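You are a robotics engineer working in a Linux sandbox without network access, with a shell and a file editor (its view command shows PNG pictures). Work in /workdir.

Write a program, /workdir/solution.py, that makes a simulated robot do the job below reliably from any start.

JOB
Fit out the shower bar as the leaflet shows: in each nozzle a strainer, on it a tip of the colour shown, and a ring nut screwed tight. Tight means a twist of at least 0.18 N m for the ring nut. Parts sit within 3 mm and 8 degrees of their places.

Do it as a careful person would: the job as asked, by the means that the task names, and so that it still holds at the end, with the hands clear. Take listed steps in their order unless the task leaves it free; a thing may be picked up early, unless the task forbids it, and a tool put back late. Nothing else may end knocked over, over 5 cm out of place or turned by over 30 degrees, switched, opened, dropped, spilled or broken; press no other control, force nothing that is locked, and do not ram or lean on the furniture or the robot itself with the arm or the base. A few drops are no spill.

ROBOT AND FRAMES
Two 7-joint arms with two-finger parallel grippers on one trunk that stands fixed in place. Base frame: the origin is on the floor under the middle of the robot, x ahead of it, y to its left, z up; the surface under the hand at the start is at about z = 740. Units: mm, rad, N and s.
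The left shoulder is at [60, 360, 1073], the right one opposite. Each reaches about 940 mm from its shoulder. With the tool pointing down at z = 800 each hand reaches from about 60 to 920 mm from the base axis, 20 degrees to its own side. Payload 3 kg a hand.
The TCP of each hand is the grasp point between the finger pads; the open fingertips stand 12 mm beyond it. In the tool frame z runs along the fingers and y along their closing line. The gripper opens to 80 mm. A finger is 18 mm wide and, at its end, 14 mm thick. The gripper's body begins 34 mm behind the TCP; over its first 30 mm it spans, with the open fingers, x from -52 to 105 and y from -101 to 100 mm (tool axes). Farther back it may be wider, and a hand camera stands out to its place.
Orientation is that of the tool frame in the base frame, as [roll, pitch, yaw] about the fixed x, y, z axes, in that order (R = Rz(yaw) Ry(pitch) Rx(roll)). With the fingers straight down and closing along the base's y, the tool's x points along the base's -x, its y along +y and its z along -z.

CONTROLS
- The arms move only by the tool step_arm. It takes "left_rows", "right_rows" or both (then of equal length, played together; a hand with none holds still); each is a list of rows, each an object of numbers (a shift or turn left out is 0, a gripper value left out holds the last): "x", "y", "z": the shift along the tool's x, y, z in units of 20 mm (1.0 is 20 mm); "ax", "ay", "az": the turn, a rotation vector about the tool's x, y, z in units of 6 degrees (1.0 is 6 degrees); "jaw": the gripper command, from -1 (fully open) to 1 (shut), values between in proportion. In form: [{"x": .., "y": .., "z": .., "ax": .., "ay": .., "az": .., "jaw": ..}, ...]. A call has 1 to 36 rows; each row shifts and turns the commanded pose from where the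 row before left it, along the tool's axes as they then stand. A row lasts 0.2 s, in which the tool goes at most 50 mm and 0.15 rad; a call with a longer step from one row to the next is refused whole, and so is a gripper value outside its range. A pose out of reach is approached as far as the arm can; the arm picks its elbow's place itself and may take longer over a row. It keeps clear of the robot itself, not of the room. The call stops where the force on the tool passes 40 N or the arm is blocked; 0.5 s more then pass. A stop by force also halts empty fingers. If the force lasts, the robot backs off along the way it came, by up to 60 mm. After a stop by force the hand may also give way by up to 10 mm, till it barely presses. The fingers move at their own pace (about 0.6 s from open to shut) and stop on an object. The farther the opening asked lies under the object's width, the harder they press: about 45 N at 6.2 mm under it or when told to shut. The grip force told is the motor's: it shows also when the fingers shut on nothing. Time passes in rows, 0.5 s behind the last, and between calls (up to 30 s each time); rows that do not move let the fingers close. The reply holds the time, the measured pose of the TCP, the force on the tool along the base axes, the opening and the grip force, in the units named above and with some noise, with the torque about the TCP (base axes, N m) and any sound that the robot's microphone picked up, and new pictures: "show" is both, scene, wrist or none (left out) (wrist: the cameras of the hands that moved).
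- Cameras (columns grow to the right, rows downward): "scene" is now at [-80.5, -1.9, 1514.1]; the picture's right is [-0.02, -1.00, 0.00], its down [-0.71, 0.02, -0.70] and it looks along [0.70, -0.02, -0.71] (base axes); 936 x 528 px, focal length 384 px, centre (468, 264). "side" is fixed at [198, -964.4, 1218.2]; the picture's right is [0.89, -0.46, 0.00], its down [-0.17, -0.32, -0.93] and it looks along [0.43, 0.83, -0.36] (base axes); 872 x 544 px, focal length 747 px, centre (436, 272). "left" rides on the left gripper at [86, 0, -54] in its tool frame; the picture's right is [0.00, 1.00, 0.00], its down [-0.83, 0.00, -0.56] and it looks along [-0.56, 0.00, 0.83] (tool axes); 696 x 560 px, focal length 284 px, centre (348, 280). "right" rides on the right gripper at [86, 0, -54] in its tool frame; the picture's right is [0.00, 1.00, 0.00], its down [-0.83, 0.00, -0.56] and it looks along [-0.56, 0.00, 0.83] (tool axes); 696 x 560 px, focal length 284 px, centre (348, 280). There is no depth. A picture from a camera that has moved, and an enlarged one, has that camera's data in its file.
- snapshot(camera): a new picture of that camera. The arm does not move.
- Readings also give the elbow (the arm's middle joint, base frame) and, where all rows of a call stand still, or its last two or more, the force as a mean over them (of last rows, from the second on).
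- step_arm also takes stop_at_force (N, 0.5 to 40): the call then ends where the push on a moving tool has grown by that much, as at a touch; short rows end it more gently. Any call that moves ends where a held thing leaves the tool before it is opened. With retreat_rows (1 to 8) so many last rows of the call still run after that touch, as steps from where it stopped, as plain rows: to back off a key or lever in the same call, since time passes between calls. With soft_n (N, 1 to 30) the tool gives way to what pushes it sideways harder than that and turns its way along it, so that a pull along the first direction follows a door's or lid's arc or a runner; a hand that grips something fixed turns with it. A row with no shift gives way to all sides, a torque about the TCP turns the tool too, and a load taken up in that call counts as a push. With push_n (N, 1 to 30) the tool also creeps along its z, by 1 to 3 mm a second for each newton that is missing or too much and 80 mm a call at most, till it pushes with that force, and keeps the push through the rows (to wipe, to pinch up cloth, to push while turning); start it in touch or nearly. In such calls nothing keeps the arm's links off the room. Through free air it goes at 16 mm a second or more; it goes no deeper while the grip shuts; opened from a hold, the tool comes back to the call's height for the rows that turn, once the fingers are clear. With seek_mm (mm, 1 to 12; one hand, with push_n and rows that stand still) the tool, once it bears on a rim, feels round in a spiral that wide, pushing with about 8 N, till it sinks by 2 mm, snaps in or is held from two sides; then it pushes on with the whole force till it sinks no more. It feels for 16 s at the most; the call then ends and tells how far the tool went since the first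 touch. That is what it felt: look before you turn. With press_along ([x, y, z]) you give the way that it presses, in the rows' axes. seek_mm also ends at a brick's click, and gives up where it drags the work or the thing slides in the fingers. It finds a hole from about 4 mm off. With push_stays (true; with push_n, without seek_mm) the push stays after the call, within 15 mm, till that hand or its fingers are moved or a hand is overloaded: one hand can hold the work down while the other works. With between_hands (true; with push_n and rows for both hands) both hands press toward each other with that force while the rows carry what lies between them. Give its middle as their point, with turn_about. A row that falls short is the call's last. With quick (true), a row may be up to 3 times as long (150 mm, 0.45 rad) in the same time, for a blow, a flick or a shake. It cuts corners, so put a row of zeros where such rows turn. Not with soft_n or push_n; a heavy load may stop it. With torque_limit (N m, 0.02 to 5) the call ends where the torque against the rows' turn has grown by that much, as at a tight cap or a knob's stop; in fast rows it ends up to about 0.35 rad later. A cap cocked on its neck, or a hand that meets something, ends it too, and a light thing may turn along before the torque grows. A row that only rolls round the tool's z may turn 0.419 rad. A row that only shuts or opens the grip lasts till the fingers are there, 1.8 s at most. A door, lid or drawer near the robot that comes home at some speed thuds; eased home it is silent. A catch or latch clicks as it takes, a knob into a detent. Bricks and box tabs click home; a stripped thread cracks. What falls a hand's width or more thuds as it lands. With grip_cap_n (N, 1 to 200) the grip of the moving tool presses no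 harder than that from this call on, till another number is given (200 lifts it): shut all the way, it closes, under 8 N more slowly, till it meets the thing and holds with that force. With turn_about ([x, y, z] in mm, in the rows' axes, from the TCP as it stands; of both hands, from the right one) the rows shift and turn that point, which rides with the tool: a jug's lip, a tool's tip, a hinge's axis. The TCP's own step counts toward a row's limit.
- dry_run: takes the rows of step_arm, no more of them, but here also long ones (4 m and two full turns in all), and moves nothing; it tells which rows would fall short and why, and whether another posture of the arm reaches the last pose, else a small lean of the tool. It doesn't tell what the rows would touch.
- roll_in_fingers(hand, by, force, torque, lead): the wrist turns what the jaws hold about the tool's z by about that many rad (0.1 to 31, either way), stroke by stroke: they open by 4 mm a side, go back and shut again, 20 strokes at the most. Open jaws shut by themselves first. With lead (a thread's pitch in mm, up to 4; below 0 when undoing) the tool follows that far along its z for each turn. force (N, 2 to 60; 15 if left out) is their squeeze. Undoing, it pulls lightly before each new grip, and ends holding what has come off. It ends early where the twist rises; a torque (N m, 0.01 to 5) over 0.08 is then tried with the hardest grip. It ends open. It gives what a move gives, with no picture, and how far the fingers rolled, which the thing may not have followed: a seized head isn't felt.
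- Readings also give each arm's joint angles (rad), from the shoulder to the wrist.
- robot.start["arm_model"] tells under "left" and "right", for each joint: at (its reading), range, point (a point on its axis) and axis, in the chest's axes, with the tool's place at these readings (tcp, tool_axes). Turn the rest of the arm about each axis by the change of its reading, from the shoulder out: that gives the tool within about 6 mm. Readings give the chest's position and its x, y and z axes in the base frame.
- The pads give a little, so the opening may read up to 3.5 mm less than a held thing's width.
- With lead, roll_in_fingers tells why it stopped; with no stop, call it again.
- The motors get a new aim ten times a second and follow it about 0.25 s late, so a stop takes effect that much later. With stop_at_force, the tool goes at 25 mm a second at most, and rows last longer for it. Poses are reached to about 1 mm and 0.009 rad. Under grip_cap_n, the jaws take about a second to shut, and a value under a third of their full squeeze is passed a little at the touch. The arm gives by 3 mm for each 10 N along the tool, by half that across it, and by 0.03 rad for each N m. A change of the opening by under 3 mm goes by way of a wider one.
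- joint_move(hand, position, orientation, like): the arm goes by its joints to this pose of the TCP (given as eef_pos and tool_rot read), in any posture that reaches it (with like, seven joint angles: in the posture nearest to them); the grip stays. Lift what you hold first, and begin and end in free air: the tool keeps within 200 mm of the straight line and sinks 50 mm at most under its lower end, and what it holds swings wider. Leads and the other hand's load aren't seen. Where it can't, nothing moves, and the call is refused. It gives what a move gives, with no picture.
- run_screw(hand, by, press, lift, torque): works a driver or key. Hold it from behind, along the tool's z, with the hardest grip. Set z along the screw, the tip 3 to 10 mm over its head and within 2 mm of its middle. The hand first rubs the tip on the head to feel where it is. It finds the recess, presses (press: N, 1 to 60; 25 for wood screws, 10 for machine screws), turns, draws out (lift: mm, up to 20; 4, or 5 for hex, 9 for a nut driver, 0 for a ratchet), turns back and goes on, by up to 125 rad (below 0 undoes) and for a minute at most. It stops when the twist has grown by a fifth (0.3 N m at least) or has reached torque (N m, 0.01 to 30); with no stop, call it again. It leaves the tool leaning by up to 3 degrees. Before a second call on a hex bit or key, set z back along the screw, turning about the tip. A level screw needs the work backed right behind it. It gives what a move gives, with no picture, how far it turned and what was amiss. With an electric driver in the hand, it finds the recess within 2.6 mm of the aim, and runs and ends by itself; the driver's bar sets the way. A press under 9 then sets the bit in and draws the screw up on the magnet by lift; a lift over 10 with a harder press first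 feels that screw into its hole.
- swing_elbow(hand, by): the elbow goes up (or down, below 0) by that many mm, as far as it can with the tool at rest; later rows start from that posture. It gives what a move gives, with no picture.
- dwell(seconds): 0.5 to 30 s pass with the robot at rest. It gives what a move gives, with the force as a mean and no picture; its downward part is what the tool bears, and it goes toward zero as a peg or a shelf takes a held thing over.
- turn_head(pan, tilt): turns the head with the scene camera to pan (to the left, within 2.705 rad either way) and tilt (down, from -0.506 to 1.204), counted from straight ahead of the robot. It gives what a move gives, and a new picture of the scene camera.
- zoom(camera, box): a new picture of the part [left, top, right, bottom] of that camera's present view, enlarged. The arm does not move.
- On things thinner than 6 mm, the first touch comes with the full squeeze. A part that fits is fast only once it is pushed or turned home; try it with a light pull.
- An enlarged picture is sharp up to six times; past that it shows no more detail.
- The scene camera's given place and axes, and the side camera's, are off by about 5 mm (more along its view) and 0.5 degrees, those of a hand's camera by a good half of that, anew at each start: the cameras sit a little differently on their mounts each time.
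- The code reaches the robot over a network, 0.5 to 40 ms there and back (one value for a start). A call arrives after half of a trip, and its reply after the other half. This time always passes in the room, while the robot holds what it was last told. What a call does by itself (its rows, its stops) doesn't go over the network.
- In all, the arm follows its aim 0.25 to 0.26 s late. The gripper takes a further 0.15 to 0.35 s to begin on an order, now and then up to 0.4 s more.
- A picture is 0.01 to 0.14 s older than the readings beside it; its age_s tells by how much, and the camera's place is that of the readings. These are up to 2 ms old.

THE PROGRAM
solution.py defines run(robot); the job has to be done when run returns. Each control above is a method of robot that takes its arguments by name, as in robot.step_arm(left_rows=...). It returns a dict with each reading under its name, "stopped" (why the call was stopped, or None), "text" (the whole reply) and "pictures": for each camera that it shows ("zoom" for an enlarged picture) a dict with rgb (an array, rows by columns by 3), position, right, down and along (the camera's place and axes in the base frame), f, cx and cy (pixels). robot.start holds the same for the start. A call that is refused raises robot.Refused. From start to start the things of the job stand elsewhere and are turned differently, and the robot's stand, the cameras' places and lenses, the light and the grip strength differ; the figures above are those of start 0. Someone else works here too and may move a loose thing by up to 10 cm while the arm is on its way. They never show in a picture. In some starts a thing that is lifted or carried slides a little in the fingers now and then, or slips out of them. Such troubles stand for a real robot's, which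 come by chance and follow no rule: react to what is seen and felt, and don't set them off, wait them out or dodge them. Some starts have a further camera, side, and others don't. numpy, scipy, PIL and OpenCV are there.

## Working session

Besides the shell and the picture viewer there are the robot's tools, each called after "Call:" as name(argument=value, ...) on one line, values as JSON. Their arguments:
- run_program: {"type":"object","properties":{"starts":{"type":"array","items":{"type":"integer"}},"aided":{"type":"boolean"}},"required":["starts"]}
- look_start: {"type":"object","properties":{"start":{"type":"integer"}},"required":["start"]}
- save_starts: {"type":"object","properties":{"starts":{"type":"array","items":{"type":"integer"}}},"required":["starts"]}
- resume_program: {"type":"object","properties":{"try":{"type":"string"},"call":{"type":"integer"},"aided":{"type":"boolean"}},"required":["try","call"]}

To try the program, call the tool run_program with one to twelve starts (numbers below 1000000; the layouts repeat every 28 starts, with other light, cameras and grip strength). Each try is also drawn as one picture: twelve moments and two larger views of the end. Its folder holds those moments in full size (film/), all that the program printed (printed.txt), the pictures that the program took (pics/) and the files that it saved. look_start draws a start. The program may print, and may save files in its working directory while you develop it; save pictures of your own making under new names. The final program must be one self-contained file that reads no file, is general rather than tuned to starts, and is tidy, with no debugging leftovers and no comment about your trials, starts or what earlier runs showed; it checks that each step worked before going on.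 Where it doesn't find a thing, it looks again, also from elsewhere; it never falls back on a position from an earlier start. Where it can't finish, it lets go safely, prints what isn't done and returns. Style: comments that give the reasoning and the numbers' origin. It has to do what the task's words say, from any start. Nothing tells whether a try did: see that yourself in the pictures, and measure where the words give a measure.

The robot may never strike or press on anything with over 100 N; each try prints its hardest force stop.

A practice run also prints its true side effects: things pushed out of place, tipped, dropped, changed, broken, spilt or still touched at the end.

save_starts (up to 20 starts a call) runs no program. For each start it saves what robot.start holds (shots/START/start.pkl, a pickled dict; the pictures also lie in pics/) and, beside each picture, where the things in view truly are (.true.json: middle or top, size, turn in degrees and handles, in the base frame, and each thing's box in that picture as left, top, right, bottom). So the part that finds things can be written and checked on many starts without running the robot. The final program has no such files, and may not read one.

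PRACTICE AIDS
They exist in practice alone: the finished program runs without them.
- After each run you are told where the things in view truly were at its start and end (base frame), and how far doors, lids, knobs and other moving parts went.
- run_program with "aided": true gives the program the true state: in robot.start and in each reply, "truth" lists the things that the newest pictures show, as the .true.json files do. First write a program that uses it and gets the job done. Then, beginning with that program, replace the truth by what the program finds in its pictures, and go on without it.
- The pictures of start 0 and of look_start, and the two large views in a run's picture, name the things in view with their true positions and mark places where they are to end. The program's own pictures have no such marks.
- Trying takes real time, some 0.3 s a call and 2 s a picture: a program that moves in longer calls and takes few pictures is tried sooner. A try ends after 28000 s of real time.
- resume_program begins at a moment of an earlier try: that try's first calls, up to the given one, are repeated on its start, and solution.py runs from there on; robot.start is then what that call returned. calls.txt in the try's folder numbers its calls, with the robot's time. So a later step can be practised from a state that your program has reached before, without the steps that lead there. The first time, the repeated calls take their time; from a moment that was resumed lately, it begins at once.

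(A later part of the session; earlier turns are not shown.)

```bash
cd /workdir && cat src/40_bench.py src/50_moves.py
```

```text
# ---------------------------------------------------------------------------------------------
# What stands on the bench
# ---------------------------------------------------------------------------------------------

NOZZLE_Z = BENCH_Z + 68.0
NOZZLE_PITCH = 70.0
WALL_Y = 690.0                           # the room's wall, left of the bar's middle
# Height of a part's foot over the nozzle's rim once it is in its place. The nut first rests on
# the thread, and two turns of 2 mm bring it down to its stop.
SEAT = {STRAINER: -22.5, TIP: 8.7, NUT: -5.2}
NUT_TIGHT = -9.3
# A part is let go this far over its seat and drops home by itself. For the strainer that keeps the
# fingertips, which reach below its collar, off the nozzle.
RELEASE = {STRAINER: 6.0, TIP: 1.0, NUT: 1.0}


@dataclass
class Block:
    """Something in the way: a box on the bench, grown sideways by `rounding` and all round by
    `dome`. Its top may slope up along its own x. As nothing overhangs, a hand that is clear of a
    block can also rise straight up from there."""
    centre: np.ndarray
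    angle: float
    half: tuple
    top: float
    rounding: float = 0.0
    dome: float = 0.0
    slope: float = 0.0

    def roof(self, x):
        return self.top + self.slope * np.clip(x + self.half[0], 0, 2 * self.half[0])

    def clearance(self, points):
        x, y = points[:, 0] - self.centre[0], points[:, 1] - self.centre[1]
        cos, sin = math.cos(self.angle), math.sin(self.angle)
        x, y = cos * x + sin * y, cos * y - sin * x
        aside = corner_distance(abs(x) - self.half[0], abs(y) - self.half[1]) - self.rounding
        if self.slope:
            return float(np.maximum(aside, (points[:, 2] - self.roof(x)) / math.hypot(1, self.slope)).min())
        return float(corner_distance(aside, points[:, 2] - self.top).min()) - self.dome

    def hull(self, margin):
        ring = np.array([heading(a) for a in (np.arange(12) + 0.5) * 30 * DEG])
        rim = np.sign(ring) * [*self.half, 0] + ring * (self.rounding + self.dome + margin)
        lid = rim + np.outer(self.roof(rim[:, 0]) + 0.75 * self.dome + margin - BENCH_Z, UP)
        return at_height(self.centre, BENCH_Z) + np.concatenate([rim, lid]) @ turn(self.angle * UP).T


def corner_distance(a, b):
    """Distance from the quarter plane a <= 0, b <= 0; below 0 inside it."""
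    return np.hypot(np.maximum(a, 0), np.maximum(b, 0)) + np.minimum(np.maximum(a, b), 0)


def block_of(part):
    top = part.hoops(part.shape.section)[:, 2].max()
    half = part.shape.height / 2 * math.sin(part.tilt)
    return Block(part.middle, math.atan2(part.axis[1], part.axis[0]), (half, 0), top, part.shape.radius + 1)


@dataclass
class Fixture:
    """Where a big thing stands. Its own x runs away from the robot, its y along its length."""
    centre: np.ndarray
    angle: float

    def point(self, x, y, z=BENCH_Z):
        return at_height(self.centre + turn(self.angle * UP) @ [x, y, 0], z)

    def block(self, x, y, half, height, **form):
        return Block(self.point(x, y), self.angle, half, BENCH_Z + height, **form)


def find_fixture(views, colour, levels, inside, outside, x_range, max_angle, known=()):
    """Lay a pattern of boxes (x0, x1, y0, y1) on a plan of the bench: those `inside` should have
    the colour at all the levels, those `outside` not. The `known` blocks are left out. Returns the
    best place and its score, 1 for a full match."""
    cell, half = 2.0, np.array([130, 270])
    x, y = np.meshgrid(np.arange(x_range[0] - half[0], x_range[1] + half[0], cell),
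                       np.arange(-850, 850, cell), indexing='ij')
    coloured, seen = np.zeros(x.shape), np.zeros(x.shape)
    for view in views:
        mask, match, visible = view.mask(colour), True, True
        hidden = view.hidden | view.cover([block.hull(2.0) for block in known])
        for z in levels:
            points = np.stack([x, y, np.full_like(x, z)], -1)
            column, row = np.moveaxis(np.clip(view.camera.project(points), 0, view.size - 1).astype(int), -1, 0)
            visible = visible & view.shows(points) & ~hidden[row, column]
            match = match & mask[row, column]
        coloured += match & visible
        seen += visible
    plan = ((2 * coloured - seen) / np.maximum(seen, 1)).astype(np.float32)

    u, v = np.meshgrid(*(np.arange(-h, h + 1, cell) for h in half), indexing='ij')
    best = (None, -1.0)
    for angle in np.arange(-max_angle, max_angle + 0.1, 1.5) * DEG:
        a, b = u * math.cos(angle) + v * math.sin(angle), v * math.cos(angle) - u * math.sin(angle)
        yes, no = (sum((a >= x0) & (a < x1) & (b >= y0) & (b < y1) for x0, x1, y0, y1 in boxes)
                   for boxes in (inside, outside))
        pattern = (yes / yes.sum() - no / no.sum()) / 2
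        scores = cv2.matchTemplate(plan, pattern.astype(np.float32), cv2.TM_CCORR)
        at = np.unravel_index(scores.argmax(), scores.shape)
        if scores[at] > best[1]:
            best = Fixture(np.array([x[at] + half[0], y[at] + half[1], BENCH_Z]), angle), float(scores[at])
    return best


class Bench:
    """The fixtures, the loose parts as last seen, and what sits on each nozzle."""

    def __init__(self):
        self.bar = self.leaflet = self.holder = None
        self.loose = []
        self.ghosts = []                 # sightings that a close look did not bear out
        self.stacks = [[] for _ in range(5)]

    def nozzle(self, index):
        """The nozzle as a part whose foot is the middle of its rim; counted from the robot's right."""
        return Part('steel', self.bar.point(0, (index - 2) * NOZZLE_PITCH, NOZZLE_Z), UP)

    def nozzle_under(self, part):
        if part.middle[2] < NOZZLE_Z - 15:
            return None
        return next((i for i in range(5) if length((part.middle - self.nozzle(i).foot) * LEVEL) < 13), None)

    def fitted(self):
        return [part for stack in self.stacks for part in stack]

    # --- the fixtures ---

    def find_bar(self, views):
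        """By its two green clamps, 64 x 22 mm, 48 high and 352 apart. Good to about 10 mm."""
        ends = (-176, 176)
        around = [(x - 8, x + 8, y - 11, y + 11) for x in (-38, 38) for y in ends]
        around += [(-32, 32, y + side - 5, y + side + 5) for y in ends for side in (-16, 16)]
        bar, score = find_fixture(views, 'green', (BENCH_Z + 7, BENCH_Z + 44),
                                  [(-27, 27, y - 7, y + 7) for y in ends], around, (500, 950), 15)
        self.bar = bar if score > 0.2 else None

    def find_leaflet_and_holder(self, views):
        """The leaflet by its pale lower edge, 418 mm long, behind the bar; then the white holder.
        Returns whether both were found."""
        self.leaflet = self.holder = None
        x = self.bar.centre[0]
        leaflet, score = find_fixture(
            views, 'pale', (BENCH_Z + 2,), [(2, 22, -209, 209)],
            [(-22, -2, -209, 209), (2, 14, -260, -215), (2, 14, 215, 260)], (x + 40, x + 300), 30, self.fixed_blocks())
        self.leaflet = leaflet if score > 0.3 else None
        around = [(-32, -22, -115, 115), (22, 32, -115, 115), (-20, 20, -140, -117), (-20, 20, 117, 140)]
        holder, score = find_fixture(views, 'pale', (BENCH_Z + 5, BENCH_Z + 14), [(-20, 20, -115, 115)],
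                                     around, (400, 950), 30, self.fixed_blocks())
        self.holder = holder if score > 0.5 else None
        return bool(self.leaflet and self.holder)

    def fixed_blocks(self, colour=None):
        """The fixtures, or those of them that show this colour. Nearly all show black somewhere."""
        bar = self.bar
        blocks = [(bar.block(0, 0, (0, 185), 25, dome=16.8), ''),                                   # pipe
                  (bar.block(0, -209, (19, 9), 44), 'yellow red'),                                  # brass cap
                  (bar.block(0, 203, (25, 3), 50), '')]                                             # flange
        for y in (-176, 176):                                                                       # clamps, bolts
            blocks += [(bar.block(0, y, (32, 11), 48), 'green'), (bar.block(0, y, (25, 0), 52, rounding=5), '')]
        blocks += [(Block(self.nozzle(i).foot, 0, (0, 0), NOZZLE_Z, 13), '') for i in range(5)]
        if self.leaflet:                                       # 265 mm high, leaning back by 30 degrees
            sheet = self.leaflet.block(70, 0, (76, 218), 0, slope=1 / math.tan(30 * DEG))
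            blocks.append((sheet, 'green red yellow blue'))
        if self.holder and colour != 'black':
            blocks.append((self.holder.block(0, 0, (21, 117), 15), ''))
        return [block for block, colours in blocks if colour in (None, 'black') or colour in colours]

    def blocks(self, but=()):
        """All that a hand has to keep clear of."""
        wall = self.bar.block(0, WALL_Y + 100, (900, 100), 1000)
        return self.fixed_blocks() + [wall] + [block_of(p) for p in self.loose + self.fitted() if p not in but]

    def blocks_round(self, index, but=()):
        """The same for work on one nozzle."""
        foot = self.nozzle(index).foot
        return [block for block in self.blocks(but) if not block.rounding or length((block.centre - foot) * LEVEL) > 10]

    def way_out(self, part):
        """The shift that draws a part out from under the bulge of the pipe and its ends."""
        rim = (part.hoops(part.shape.section) - self.bar.centre) @ turn(self.bar.angle * UP)
        side = math.copysign(1, rim[:, 0].mean())
        under = rim[(rim[:, 1] > -220) & (rim[:, 1] < 208) & (rim[:, 2] < 25)]
        depth = (np.where(under[:, 1] > 198, 27, 21) - side * under[:, 0]).max(initial=0)
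        return side * depth * heading(self.bar.angle) * (abs(rim[:, 0].mean()) > 15)

    def has_room(self, point):
        """On this bench's top, which reaches from 490 mm before the bar to 330 behind it."""
        x, y, _ = (point - self.bar.centre) @ turn(self.bar.angle * UP)
        return -490 < x < 320 and abs(y) < 635

    # --- the loose parts ---

    def blind(self, view, colour=None):
        """Where the view tells nothing of loose parts (of this colour)."""
        blocks = self.fixed_blocks(colour) + [block_of(p) for p in self.fitted() if colour in (None, p.colour)]
        return view.hidden | view.cover([block.hull(2.0) for block in blocks])

    def sightings(self, view, colour):
        """Patches of the colour with about a part's size, taken for upright parts."""
        shape, blind = SHAPE[colour], self.blind(view, colour)
        rim = cv2.dilate(np.pad(blind, 1, constant_values=True).astype(np.uint8), np.ones((5, 5)))[1:-1, 1:-1] > 0
        height = np.mean([z for _, z in shape.lumps[0]]) if shape is STRAINER else 0.45 * shape.height
        for patch in view.patches(colour, blind):
            spot = view.camera.on_level(pixels_of(patch).mean(0), BENCH_Z + height)
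            if not self.has_room(spot):
                continue
            part = Part(colour, at_height(spot, BENCH_Z), UP)
            outline = view.outline(part)
            if 0.3 < patch.sum() / max(outline.sum(), 1) < 2.2 and outline[patch].mean() > 0.45:
                cut_off = (patch & rim).any()
                part.doubt = 2.5 / view.camera.scale(spot) + cut_off * shape.radius
                yield part

    def update(self, view):
        """Take in a wide view: better places, new parts, and parts that are no longer there."""
        in_the_open = ~self.blind(view)
        for colour in SHAPE:
            for sighting in self.sightings(view, colour):
                def gap(part):           # across the line of sight, as a fallen part lies lower
                    behind = view.camera.on_level(view.camera.project(part.core), sighting.core[2])
                    return length(behind - sighting.core) - part.doubt - sighting.doubt
                known = min((p for p in self.loose + self.ghosts if p.colour == colour), key=gap, default=None)
                if known is None or gap(known) > 9:
                    self.loose.append(sighting)
                elif sighting.doubt < known.doubt:
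                    known.take_pose(sighting)
            mask = view.mask(colour)
            others = view.cover([block_of(p).hull(0) for p in self.loose if p.colour != colour])
            for part in [p for p in self.loose if p.colour == colour and view.shows(p.core, 15)]:
                outline = view.outline(part)
                if (view.camera.scale(part.core) > 0.7 and (in_the_open & ~others)[outline].mean() > 0.8
                        and mask[outline].mean() < 0.05):
                    self.loose.remove(part)


# ---------------------------------------------------------------------------------------------
# Getting about and getting one's bearings
# ---------------------------------------------------------------------------------------------

CRUISE_Z = NOZZLE_Z + 31 + 13            # the top of a fitted tip, and room to spare


class Trouble(Exception):
    """A step did not go as planned. The job looks again and plans anew."""


class GiveUp(Exception):
    """There is no safe way to go on."""


def is_knock(stop):
    return bool(stop) and ('blocked' in stop or 'limit' in stop)


class Crew:
    """The two arms at the bench. One works while the other waits out of its way."""

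    def __init__(self, robot):
        self.robot = robot
        self.arms = [Arm(robot, 'right'), Arm(robot, 'left')]
        self.bench = Bench()
        self.knocks = 0

    @staticmethod
    def parking(arm):
        """Out to the side with the upper arm upright, and with the left hand 50 mm off the wall."""
        return Pose(np.array([530.0, min(480.0 * arm.sign, arm.wall_y - 150), 980.0]))

    def spare_room(self, arm, pose):
        """The arm's spare reach, or less where it comes near the parked one."""
        other = self.arms[arm is self.arms[0]]
        return min(arm.spare_reach(pose), length((pose.tcp - self.parking(other).tcp) * LEVEL) - 280)

    def is_parked(self, arm):
        return arm is None or length(arm.tcp - self.parking(arm).tcp) < 20

    def park(self, arm):
        if not self.is_parked(arm):
            self.route(arm, self.parking(arm))
        if arm.shoulder_twist > 1.0:
            arm.untwist()

    def travel(self, arm, goal, **options):
        self.park(self.arms[arm is self.arms[0]])
        if arm.shoulder_twist > 1.9:
            self.route(arm, self.parking(arm), **options)
            arm.untwist()
        self.route(arm, goal, **options)

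    @staticmethod
    def lifted(pose, skin):
        """The pose, raised if need be till the hand and its load pass over all but the leaflet."""
        return pose.shifted(UP * max(0.0, CRUISE_Z - pose.carry(skin)[:, 2].min()))

    def route(self, arm, goal, skin=None, opening=None):
        """Straight up, across, and straight down to the goal. Where the way across would graze
        the leaflet or the wall or leave the arm's reach, it is taken nearer to the robot. For a
        big turn the hand stands upright, so that the last joint alone makes it."""
        skin = hand_skin(round(max(arm.opening, opening or 0))) if skin is None else skin
        start, end = self.lifted(arm.pose, skin), self.lifted(goal, skin)
        tall = [block for block in self.bench.blocks() if block.slope or block.top > CRUISE_Z] if self.bench.bar else []
        room = min(12, clearance(start, skin, tall) - 1, clearance(end, skin, tall) - 1)
        reach = min(0, arm.spare_reach(start), arm.spare_reach(end))
        big_turn = abs(end.yaw - start.yaw) > 45 * DEG and max(abs(start.lean), abs(end.lean)) > 22 * DEG

        def corner(pose, pull, upright):
            tcp = pose.tcp
            if pull:
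                pull = min(pull, length((tcp - arm.shoulder) * LEVEL) - 480)
                tcp = at_height(tcp - pull * heading(arm.azimuth(tcp)), max(start.tcp[2], end.tcp[2]))
            return self.lifted(Pose(tcp, pose.yaw, 0.0 if upright else pose.lean), skin)

        def flaw(step):
            low = shortfall(step.carry(skin)[:, 2].min(), CRUISE_Z - 6)
            return shortfall(arm.spare_reach(step), reach) + 10 * (low + shortfall(clearance(step, skin, tall), room))

        least = math.inf
        for upright, pull in product((big_turn, not big_turn), range(0, 401, 50)):
            way = [start, corner(start, pull, upright), corner(end, pull, upright), end]
            worst = max(flaw(step) for a, b in zip(way, way[1:]) for step in a.steps_to(b, 40))
            if worst < least:
                least, corners = worst, way
            if worst == 0:
                break
        # The fingers change their opening only once they are up and clear.
        if opening is not None and abs(opening - arm.opening) > 3:
            stop = arm.follow([start]) or arm.follow(corners[1:] + [goal], opening=opening)
        else:
            stop = arm.follow(corners + [goal])
        self.check(arm, goal, stop)

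    def check(self, arm, goal, stop):
        self.knocks += is_knock(stop)
        if self.knocks > 3 and is_knock(stop):
            raise GiveUp('the arms keep meeting things that were not seen')
        if stop:
            raise Trouble(stop)
        if length(arm.tcp - goal.tcp) > 8 or length(rotvec(goal.axes @ arm.axes.T)) > 0.04:
            raise Trouble(f'the {arm.side} arm does not reach its pose')

    def hover(self, arm, point, height, turned=0.0, lean=0.0):
        """Take the open hand that high over the point, or as near to that as it can go. `turned`
        counts from the arm's own direction. Returns False if there is no such place."""
        skin, blocks, azimuth = hand_skin(80), self.bench.blocks(), arm.azimuth(point)
        for out in sorted(range(-375, 200, 15), key=abs):
            pose = Pose(point + out * heading(azimuth) + (height + max(0, -out / 3)) * UP, azimuth + turned, lean)
            if self.spare_room(arm, pose) > 10 and clearance(pose, skin, blocks) > 15:
                self.travel(arm, pose, opening=80)
                return True
        return False

    def nearest_arm(self, point):
        return min(self.arms, key=lambda arm: length(point - arm.shoulder))

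    # --- the first look round ---

    def get_bearings(self):
        """Find the fixtures and the parts, and set both hand cameras true on the way."""
        pictures = []
        for x, y in ((600, 230), (540, 150), (700, 180)):
            for arm in self.arms:
                self.route(arm, Pose(np.array([x, y * arm.sign, 1060.0])), opening=80)
                pictures.append((arm, arm.snapshot()))
                if len(pictures) <= 2:
                    arm.wood = wood_tint(arm.view(pictures[-1][1], 80))
            views = [arm.view(picture, 80) for arm, picture in pictures]
            self.bench.find_bar(views)
            if self.bench.bar and self.bench.find_leaflet_and_holder(views):
                break
        if not self.bench.bar:
            raise GiveUp('the shower bar is not to be seen')
        for arm in self.arms:
            arm.wall_y = self.bench.bar.centre[1] + WALL_Y
        for arm in self.arms:
            self.calibrate(arm)
        views = [arm.view(picture, 80) for arm, picture in pictures]
        self.bench.find_leaflet_and_holder(views)
        for view in views:
            self.bench.update(view)

    def calibrate(self, arm):
        """Find how the camera sits on the hand, and just where the bar is.

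        The camera is some 3 mm and 0.3 degrees off its told place, and a tip has under 1 mm of
        play. Seen with the hand turned and leant both ways, from near and far, the nozzles' rims
        stay in one place only if the mount is right.
        """
        bar, own = self.bench.bar, 2 + arm.sign
        rims = []                        # (nozzle, camera as told, pixel of the rim's middle)
        slack = np.array([3, 3, 3, 0.01, 0.01, 0.01, 20, 20, 4, 0.1])

        def rim_at(q, index):
            return Fixture(bar.centre + q[6:9], bar.angle + q[9]).point(0, (index - 2) * NOZZLE_PITCH, NOZZLE_Z + q[8])

        def misses(q):
            return np.concatenate([(told.remounted(q[:6]).project(rim_at(q, i)) - pixel) / told.scale(rim_at(q, i))
                                   for i, told, pixel in rims] + [np.zeros(0)])

        q = np.zeros(10)
        for height, turned, lean in ((170, 0, 0), (50, 0, 0), (60, 80, -20), (70, 80, 20), (70, -80, 20), (60, -80, -20)):
            if not self.hover(arm, rim_at(q, own), height, turned * DEG, lean * DEG):
                continue
            roam = 14 if height > 100 else 7
            for index in range(5) if height > 100 else (own, own + arm.sign):
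                picture = arm.zoom(rim_at(q, index), 18 + roam)
                view = arm.view(picture, arm.opening)
                rim, support = fit_part([view], Part('steel', rim_at(q, index), UP), (20, 20, 3, 0, 0, 0), roam)
                if support > 0.3:
                    rims.append((index, arm.told_camera(picture), view.camera.project(rim.foot)))
            q = least_squares(lambda q: np.append(misses(q), 0.1 * q / slack), q, x_scale=slack,
                              loss='soft_l1', f_scale=0.3).x
            arm.mount = q[:6]
        if len(rims) < 9 or np.median(abs(misses(q))) > 0.3:
            raise GiveUp(f'the {arm.side} camera does not see the nozzles clearly')
        # The first arm says where the bar is; the other's figures are shifted to agree with it.
        if arm is self.arms[0]:
            self.bench.bar = Fixture(at_height(rim_at(q, 2), BENCH_Z), bar.angle + q[9])
        arm.offset = arm.offset + self.bench.nozzle(own).foot - rim_at(q, own)


def wood_tint(view):
    """Wood fills most of the bench's near half, so the median there is its tint."""
    x, y = np.meshgrid(np.arange(450, 800, 10.0), np.arange(-450, 400, 10.0))
    points = np.stack([x, y, np.full_like(x, BENCH_Z)], -1).reshape(-1, 3)
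    return np.median(sample(view.tint, view.camera.project(points[view.shows(points)])), 0)
```

```bash
cd /workdir && cat src/60_plan.py
```

```text
# ---------------------------------------------------------------------------------------------
# Choosing grips
# ---------------------------------------------------------------------------------------------

# The TCP's height over a standing part's foot: the pads then hold the strainer's collar, the
# tip's body clear of its flange, and the nut's upper half.
GRIP_STANDING = {STRAINER: 33.0, TIP: 20.0, NUT: 22.0}
# The same along a fallen part, far enough from the foot for the fingers to clear the bench once
# the part has been stood up.
GRIP_FALLEN = {STRAINER: 28.0, TIP: 16.0, NUT: 19.0}
# Let go at a smaller tilt than this, a part drops back onto its foot (about half its tipping angle).
RIGHTS_ITSELF = {STRAINER: 5 * DEG, TIP: 27 * DEG, NUT: 25 * DEG}
STANDING = 12 * DEG
SCREW_OPENING = 47
# The arm strays from its path by about 1 mm, at worst by 2.5. Where nothing else will do, a gap
# within that is tried too: the hand goes down gently and stops at a touch.
SAFE_GAP, LEAST_GAP = 2.5, 0.0
AS_IT_IS = 45.0                          # a cost above that of any move that turns a fallen part
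LEANS = [0.0] + [sign * a * DEG for a in range(7, 57, 7) for sign in (-1, 1)]


@dataclass
class Move:
    """Pick a part up, and fit it on a nozzle or (with none given) stand it on a free spot."""
    cost: float
    arm: Arm
    part: Part
    pick: Pose
    opening: float
    put: Pose = None
    nozzle: int = None


def in_hand(part, tcp, axes):
    """The part in the tool frame."""
    return Part(part.colour, (part.foot - tcp) @ axes, part.axis @ axes)


def held_at(held, tcp, axes):
    return held.moved(tcp, axes)


def righting_lean(held):
    """The lean of the hand at which the held part stands upright."""
    return -math.atan2(held.axis[0], -held.axis[2])


def opening_for(part, yaw, play):
    return round(np.ptp(part.hoops(part.shape.section) @ heading(yaw + math.pi / 2)) + 2 * play)


def fingertips(lean):
    """How far they reach below the TCP."""
    return 12 * math.cos(lean) + 9.5 * abs(math.sin(lean))


def headroom(pose, skin):
    """How far the hand is off the bench."""
    return pose.tcp[2] + (skin @ pose.axes[2]).min() - BENCH_Z


def purchase(part, pose):
    """How many mm of the part's flank lie between the pads (18 x 18 mm), well in from their edges."""
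    (_, low), (_, high) = part.shape.flanks[-1]
    line = (part.foot + np.outer(np.arange(low + 0.5, high), part.axis) - pose.tcp) @ pose.axes
    return float((np.clip(8 - abs(line[:, 0]), 0, 1) * np.clip(9.5 - abs(line[:, 2] - 1), 0, 1)).sum())


class Planner:
    """Looks for poses that the arm reaches and that keep the whole hand clear of everything.

    Costs are in rough units of "awkwardness": ten degrees of lean cost 1, a stop on the bench on
    the way costs 7, and a gap under 9 mm costs the more the narrower it is.
    """

    def __init__(self, crew):
        self.crew, self.bench = crew, crew.bench
        self.failed = []                 # (arm, pose) that looked possible and were not

    def has_failed(self, arm, pose):
        """One failure may have been bad luck."""
        return sum(arm is a and length(pose.tcp - p.tcp) / 5 + 100 * math.hypot(pose.yaw - p.yaw, pose.lean - p.lean) < 12
                   for a, p in self.failed) > 1

    def cost(self, arm, pose, opening, blocks):
        skin = hand_skin(opening)
        if self.crew.spare_room(arm, pose) < 10 or headroom(pose, skin) < 1.9 or self.has_failed(arm, pose):
            return math.inf
        gap = clearance(pose, skin, blocks)
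        return math.inf if gap < SAFE_GAP else abs(pose.lean) / (10 * DEG) + 0.15 * shortfall(gap, 9) ** 2

    def stance(self, arm, pose_at, yaws, opening, blocks):
        """The cheapest of the poses at these yaws, which come in order of preference."""
        best = math.inf, None
        for rank, yaw in enumerate(yaws):
            pose = pose_at(yaw)
            if 0.04 * rank + abs(pose.lean) / (10 * DEG) < best[0]:
                cost = 0.04 * rank + self.cost(arm, pose, opening, blocks)
                best = (cost, pose) if cost < best[0] else best
        return best

    def all_yaws(self, arm, point, best=None):
        """Every 15 degrees from square to the bar, by their distance from the arm's own direction."""
        best = arm.azimuth(point) if best is None else best
        yaws = [wrap(self.bench.bar.angle + a * DEG, arm.middle_yaw(point)) for a in range(0, 360, 15)]
        return sorted(yaws, key=lambda yaw: abs(yaw - best))

    def grip_pose(self, part, yaw, lean):
        """The fingertips stay 2 mm over the bench, or over the rim of a nozzle that the part is in."""
        along = (GRIP_STANDING if part.tilt < STANDING else GRIP_FALLEN)[part.shape]
        tcp = part.foot + along * part.axis
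        closing = heading(yaw + math.pi / 2)
        tcp = tcp + closing * ((part.middle - tcp) @ closing)
        floor = NOZZLE_Z if self.bench.nozzle_under(part) is not None else BENCH_Z
        return Pose(at_height(tcp, max(tcp[2], floor + 2 + fingertips(lean))), yaw, lean)

    def pick(self, arm, part, lean, blocks, yaws=None):
        """(cost, pose, opening). Where room is short, the fingers open less wide."""
        best = math.inf, None, None
        for extra, play in ((0.0, 7), (1.5, 4)):
            for group in [self.all_yaws(arm, part.foot)] if yaws is None else [[yaw] for yaw in yaws]:
                if extra < best[0]:
                    opening = opening_for(part, group[0], play)
                    cost, pose = self.stance(arm, lambda yaw: self.grip_pose(part, yaw, lean), group, opening, blocks)
                    best = (cost + extra, pose, opening) if cost + extra < best[0] else best
        return best

    def tight_pick(self, arm, part, blocks):
        """Like pick, for a part against the bar or at the end of the arm's reach: yaw and lean are
        free, and the pads may take it by its top and near their edge."""
        def pose_at(q):
            yaw, lean, ahead, up = q
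            return self.grip_pose(part, yaw * DEG, lean * DEG).shifted(ahead * heading(yaw * DEG) + abs(up) * UP)

        def weigh(q):
            """The cost, and by how much the pose misses what is needed at the least."""
            pose = pose_at(q)
            skin = hand_skin(opening_for(part, pose.yaw, 4))
            gap, reach, hold = clearance(pose, skin, blocks), self.crew.spare_room(arm, pose), purchase(part, pose)
            return (abs(pose.lean) / (10 * DEG) + 0.15 * shortfall(gap, 9) ** 2 + 0.05 * shortfall(reach, 10) ** 2
                    + 0.25 * shortfall(hold, 8) ** 2 + 0.02 * (q[2] ** 2 + q[3] ** 2),
                    shortfall(gap, LEAST_GAP) + shortfall(reach, 1.5) + shortfall(hold, 2.5)
                    + shortfall(headroom(pose, skin), 1.9) + self.has_failed(arm, pose))

        def strain(q):
            return np.dot(weigh(q), (1, 20))

        seeds = [min(([yaw / DEG, lean, ahead, 3] for lean in range(-40, 41, 10) for ahead in (-4, 4)), key=strain)
                 for yaw in self.all_yaws(arm, part.foot)]
        best = math.inf, None, None
        for seed in sorted(seeds, key=strain)[:5]:
            for size in (6, -3, 1.5):
                seed = minimize(strain, seed, method='Nelder-Mead', options={
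                    'initial_simplex': seed + size * np.eye(5, 4, -1), 'maxfev': 120, 'xatol': 0.2, 'fatol': 0.1}).x
            cost, missed = weigh(seed)
            if missed < 0.1 and cost < best[0]:
                best = cost, pose_at(seed), opening_for(part, seed[0] * DEG, 4)
        return best

    def can_pick(self, part, blocks):
        return any(self.pick(arm, part, lean, blocks)[0] < 5 for lean in LEANS[:7] for arm in self.crew.arms)

    def direct(self, part, index):
        """From where it stands straight onto the nozzle. The hand may turn about the vertical on
        the way, but has to keep its lean for the part to stay upright."""
        best = Move(math.inf, None, part, None, 0)
        if part.tilt > STANDING:
            return best
        tcp = self.bench.nozzle(index).foot + (SEAT[part.shape] + GRIP_STANDING[part.shape] + RELEASE[part.shape]) * UP
        at_part, at_nozzle = self.bench.blocks([part]), self.bench.blocks_round(index, [part])
        for lean in LEANS[:11]:
            for arm in self.crew.arms:
                if 2 * abs(lean) / (10 * DEG) >= best.cost:
                    return best
                put_cost, put = self.stance(arm, lambda yaw: Pose(tcp, yaw, lean), self.all_yaws(arm, tcp),
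                                            opening_for(part, 0, 6), at_nozzle)
                if put_cost < best.cost:
                    cost, pick, opening = self.pick(arm, part, lean, at_part)
                    cost += put_cost + length(tcp - arm.shoulder) / 1000
                    if cost < best.cost:
                        best = Move(cost, arm, part, pick, opening, put, index)
        return best

    def free_spots(self, near, but=()):
        """Three places, well apart, that both hands reach upright; the roomiest first."""
        blocks, spots, chosen = self.bench.blocks(but), [], []
        for x in range(430, 680, 30):
            for y in range(-240, 241, 30):
                spot = np.array([x, y, BENCH_Z + 5])
                if all(self.crew.spare_room(arm, Pose(spot, arm.azimuth(spot))) > 10 for arm in self.crew.arms):
                    room = min(block.clearance(spot[None]) for block in blocks)
                    spots.append((min(room, 120) - 0.04 * length(spot - near), room, at_height(spot, BENCH_Z)))
        for _, room, spot in sorted(spots, key=lambda entry: -entry[0]):
            if room > 30 and all(length(spot - other) > 55 for other in chosen):
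                chosen.append(spot)
        return chosen[:3]

    def set_down(self, arm, held, pose, spots, blocks):
        """(cost, pose) that stands the held part on the bench, for a hand now at `pose`. Where the
        hand cannot lean that far, the part is laid on its side, to be stood up with a new grip.
        Failing that too, it is put down as it is: in the open there is a wider choice of grips."""
        hoops, upright = held.hoops(held.shape.section), righting_lean(held)
        options = []                     # (extra cost, lean)
        if abs(held.axis[1]) < math.sin(15 * DEG):
            for short in np.arange(0, RIGHTS_ITSELF[held.shape], 2 * DEG):
                options.append((short / (3 * DEG), upright - math.copysign(short, upright)))
            flat = upright - math.copysign(90 * DEG, upright)
            options += [(15 + short / (5 * DEG), flat - math.copysign(short, flat))
                        for short in np.arange(0, 26, 5) * DEG]
        else:                            # held end to end or askew, it cannot be stood up
            options.append((15.0, pose.lean))
        options += [(AS_IT_IS, pose.lean), (AS_IT_IS + 7, 0.0)]

        def easiest_yaw(spot, lean):
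            """A lying part is best taken up again if its top points away from the robot, and
            fingers that point back at the robot leave the wrist the most play."""
            x, y, z = tool_axes(0, lean) @ held.axis
            if abs(z) < 0.7:
                return wrap(arm.azimuth(spot) - math.atan2(y, x), arm.middle_yaw(spot))
            if abs(lean) < 22 * DEG or abs(lean - pose.lean) < 10 * DEG:
                return pose.yaw
            return arm.azimuth(spot) - (lean > 0) * arm.sign * math.pi

        best = math.inf, None
        for (extra, lean), spot in product(options, spots):
            # Where the fingertips would meet the bench first, the part has to drop the rest.
            up = tool_axes(0, lean)[2]
            touch = -(hoops @ up).min()
            height = max(touch, 2 - (hand_skin(56) @ up).min())
            extra += (height - touch) ** 2

            def pose_at(yaw):
                return Pose(at_height(spot - tool_axes(yaw, lean) @ held.middle, BENCH_Z + height), yaw, lean)
            if abs(lean) < 65 * DEG and extra + abs(lean) / (10 * DEG) < best[0]:
                cost, put = self.stance(arm, pose_at, self.all_yaws(arm, spot, easiest_yaw(spot, lean)), 56, blocks)
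                best = (cost + extra, put) if cost + extra < best[0] else best
        return best

    def relay(self, part):
        """To a free spot, where either hand can take it afresh; a fallen part is stood up on the
        way. For that the fingers close across it, and the hand then tips over by the part's tilt."""
        best = Move(math.inf, None, part, None, 0)
        blocks, spots = self.bench.blocks([part]), self.free_spots(part.foot, [part])
        arms = [arm for arm in self.crew.arms if length(part.middle - arm.shoulder) < 965]

        def consider(arm, cost, pick, opening):
            nonlocal best
            cost += 7 + length(part.foot - arm.shoulder) / 1000
            if cost < best.cost:
                cost += self.set_down(arm, in_hand(part, pick.tcp, pick.axes), pick, spots, blocks)[0]
                best = Move(cost, arm, part, pick, opening) if cost < best.cost else best

        lying = STANDING < part.tilt < math.pi - STANDING
        bearing = math.atan2(part.axis[1], part.axis[0])
        for lean in np.arange(-52, 29, 4) * DEG if part.tilt > STANDING else LEANS[:7]:
            for arm in arms:
                yaws = [wrap(bearing + k * math.pi, arm.middle_yaw(part.foot)) for k in (0, 1)]
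                for choice in ([yaw] for yaw in yaws) if lying else [None]:
                    if 7 + abs(lean) / (10 * DEG) < best.cost:
                        consider(arm, *self.pick(arm, part, lean, blocks, choice))
        if best.cost > (11 if part.tilt < STANDING else AS_IT_IS + 15):
            for arm in arms:
                consider(arm, *self.tight_pick(arm, part, blocks))
        return best

    def strokes(self, index):
        """(arm, pose at the start of a stroke, its angle) for screwing: the longest clockwise
        stroke to be had, with the hand upright if it can be."""
        tcp = self.bench.nozzle(index).foot + (NUT_TIGHT + GRIP_STANDING[NUT]) * UP
        blocks, skin = self.bench.blocks_round(index), hand_skin(SCREW_OPENING)
        best, step = (0.0, None), 7 * DEG
        for lean in LEANS[:11]:
            for arm in sorted(self.crew.arms, key=lambda arm: length(tcp - arm.shoulder)):
                worth, run = 1 / (1 + abs(lean) / (30 * DEG)), 0
                for yaw in arm.middle_yaw(tcp) + np.arange(-20, 21) * step if 40 * worth > best[0] else ():
                    pose = Pose(tcp, yaw, lean)
                    free = (self.crew.spare_room(arm, pose) > 6 and not self.has_failed(arm, pose)
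                            and clearance(pose, skin, blocks) > SAFE_GAP + 1)
                    run = run + 1 if free else 0
                    if run > 3 and (run - 1) * worth > best[0]:
                        best = (run - 1) * worth, (arm, pose, (run - 1) * step)
        return best[1]
```

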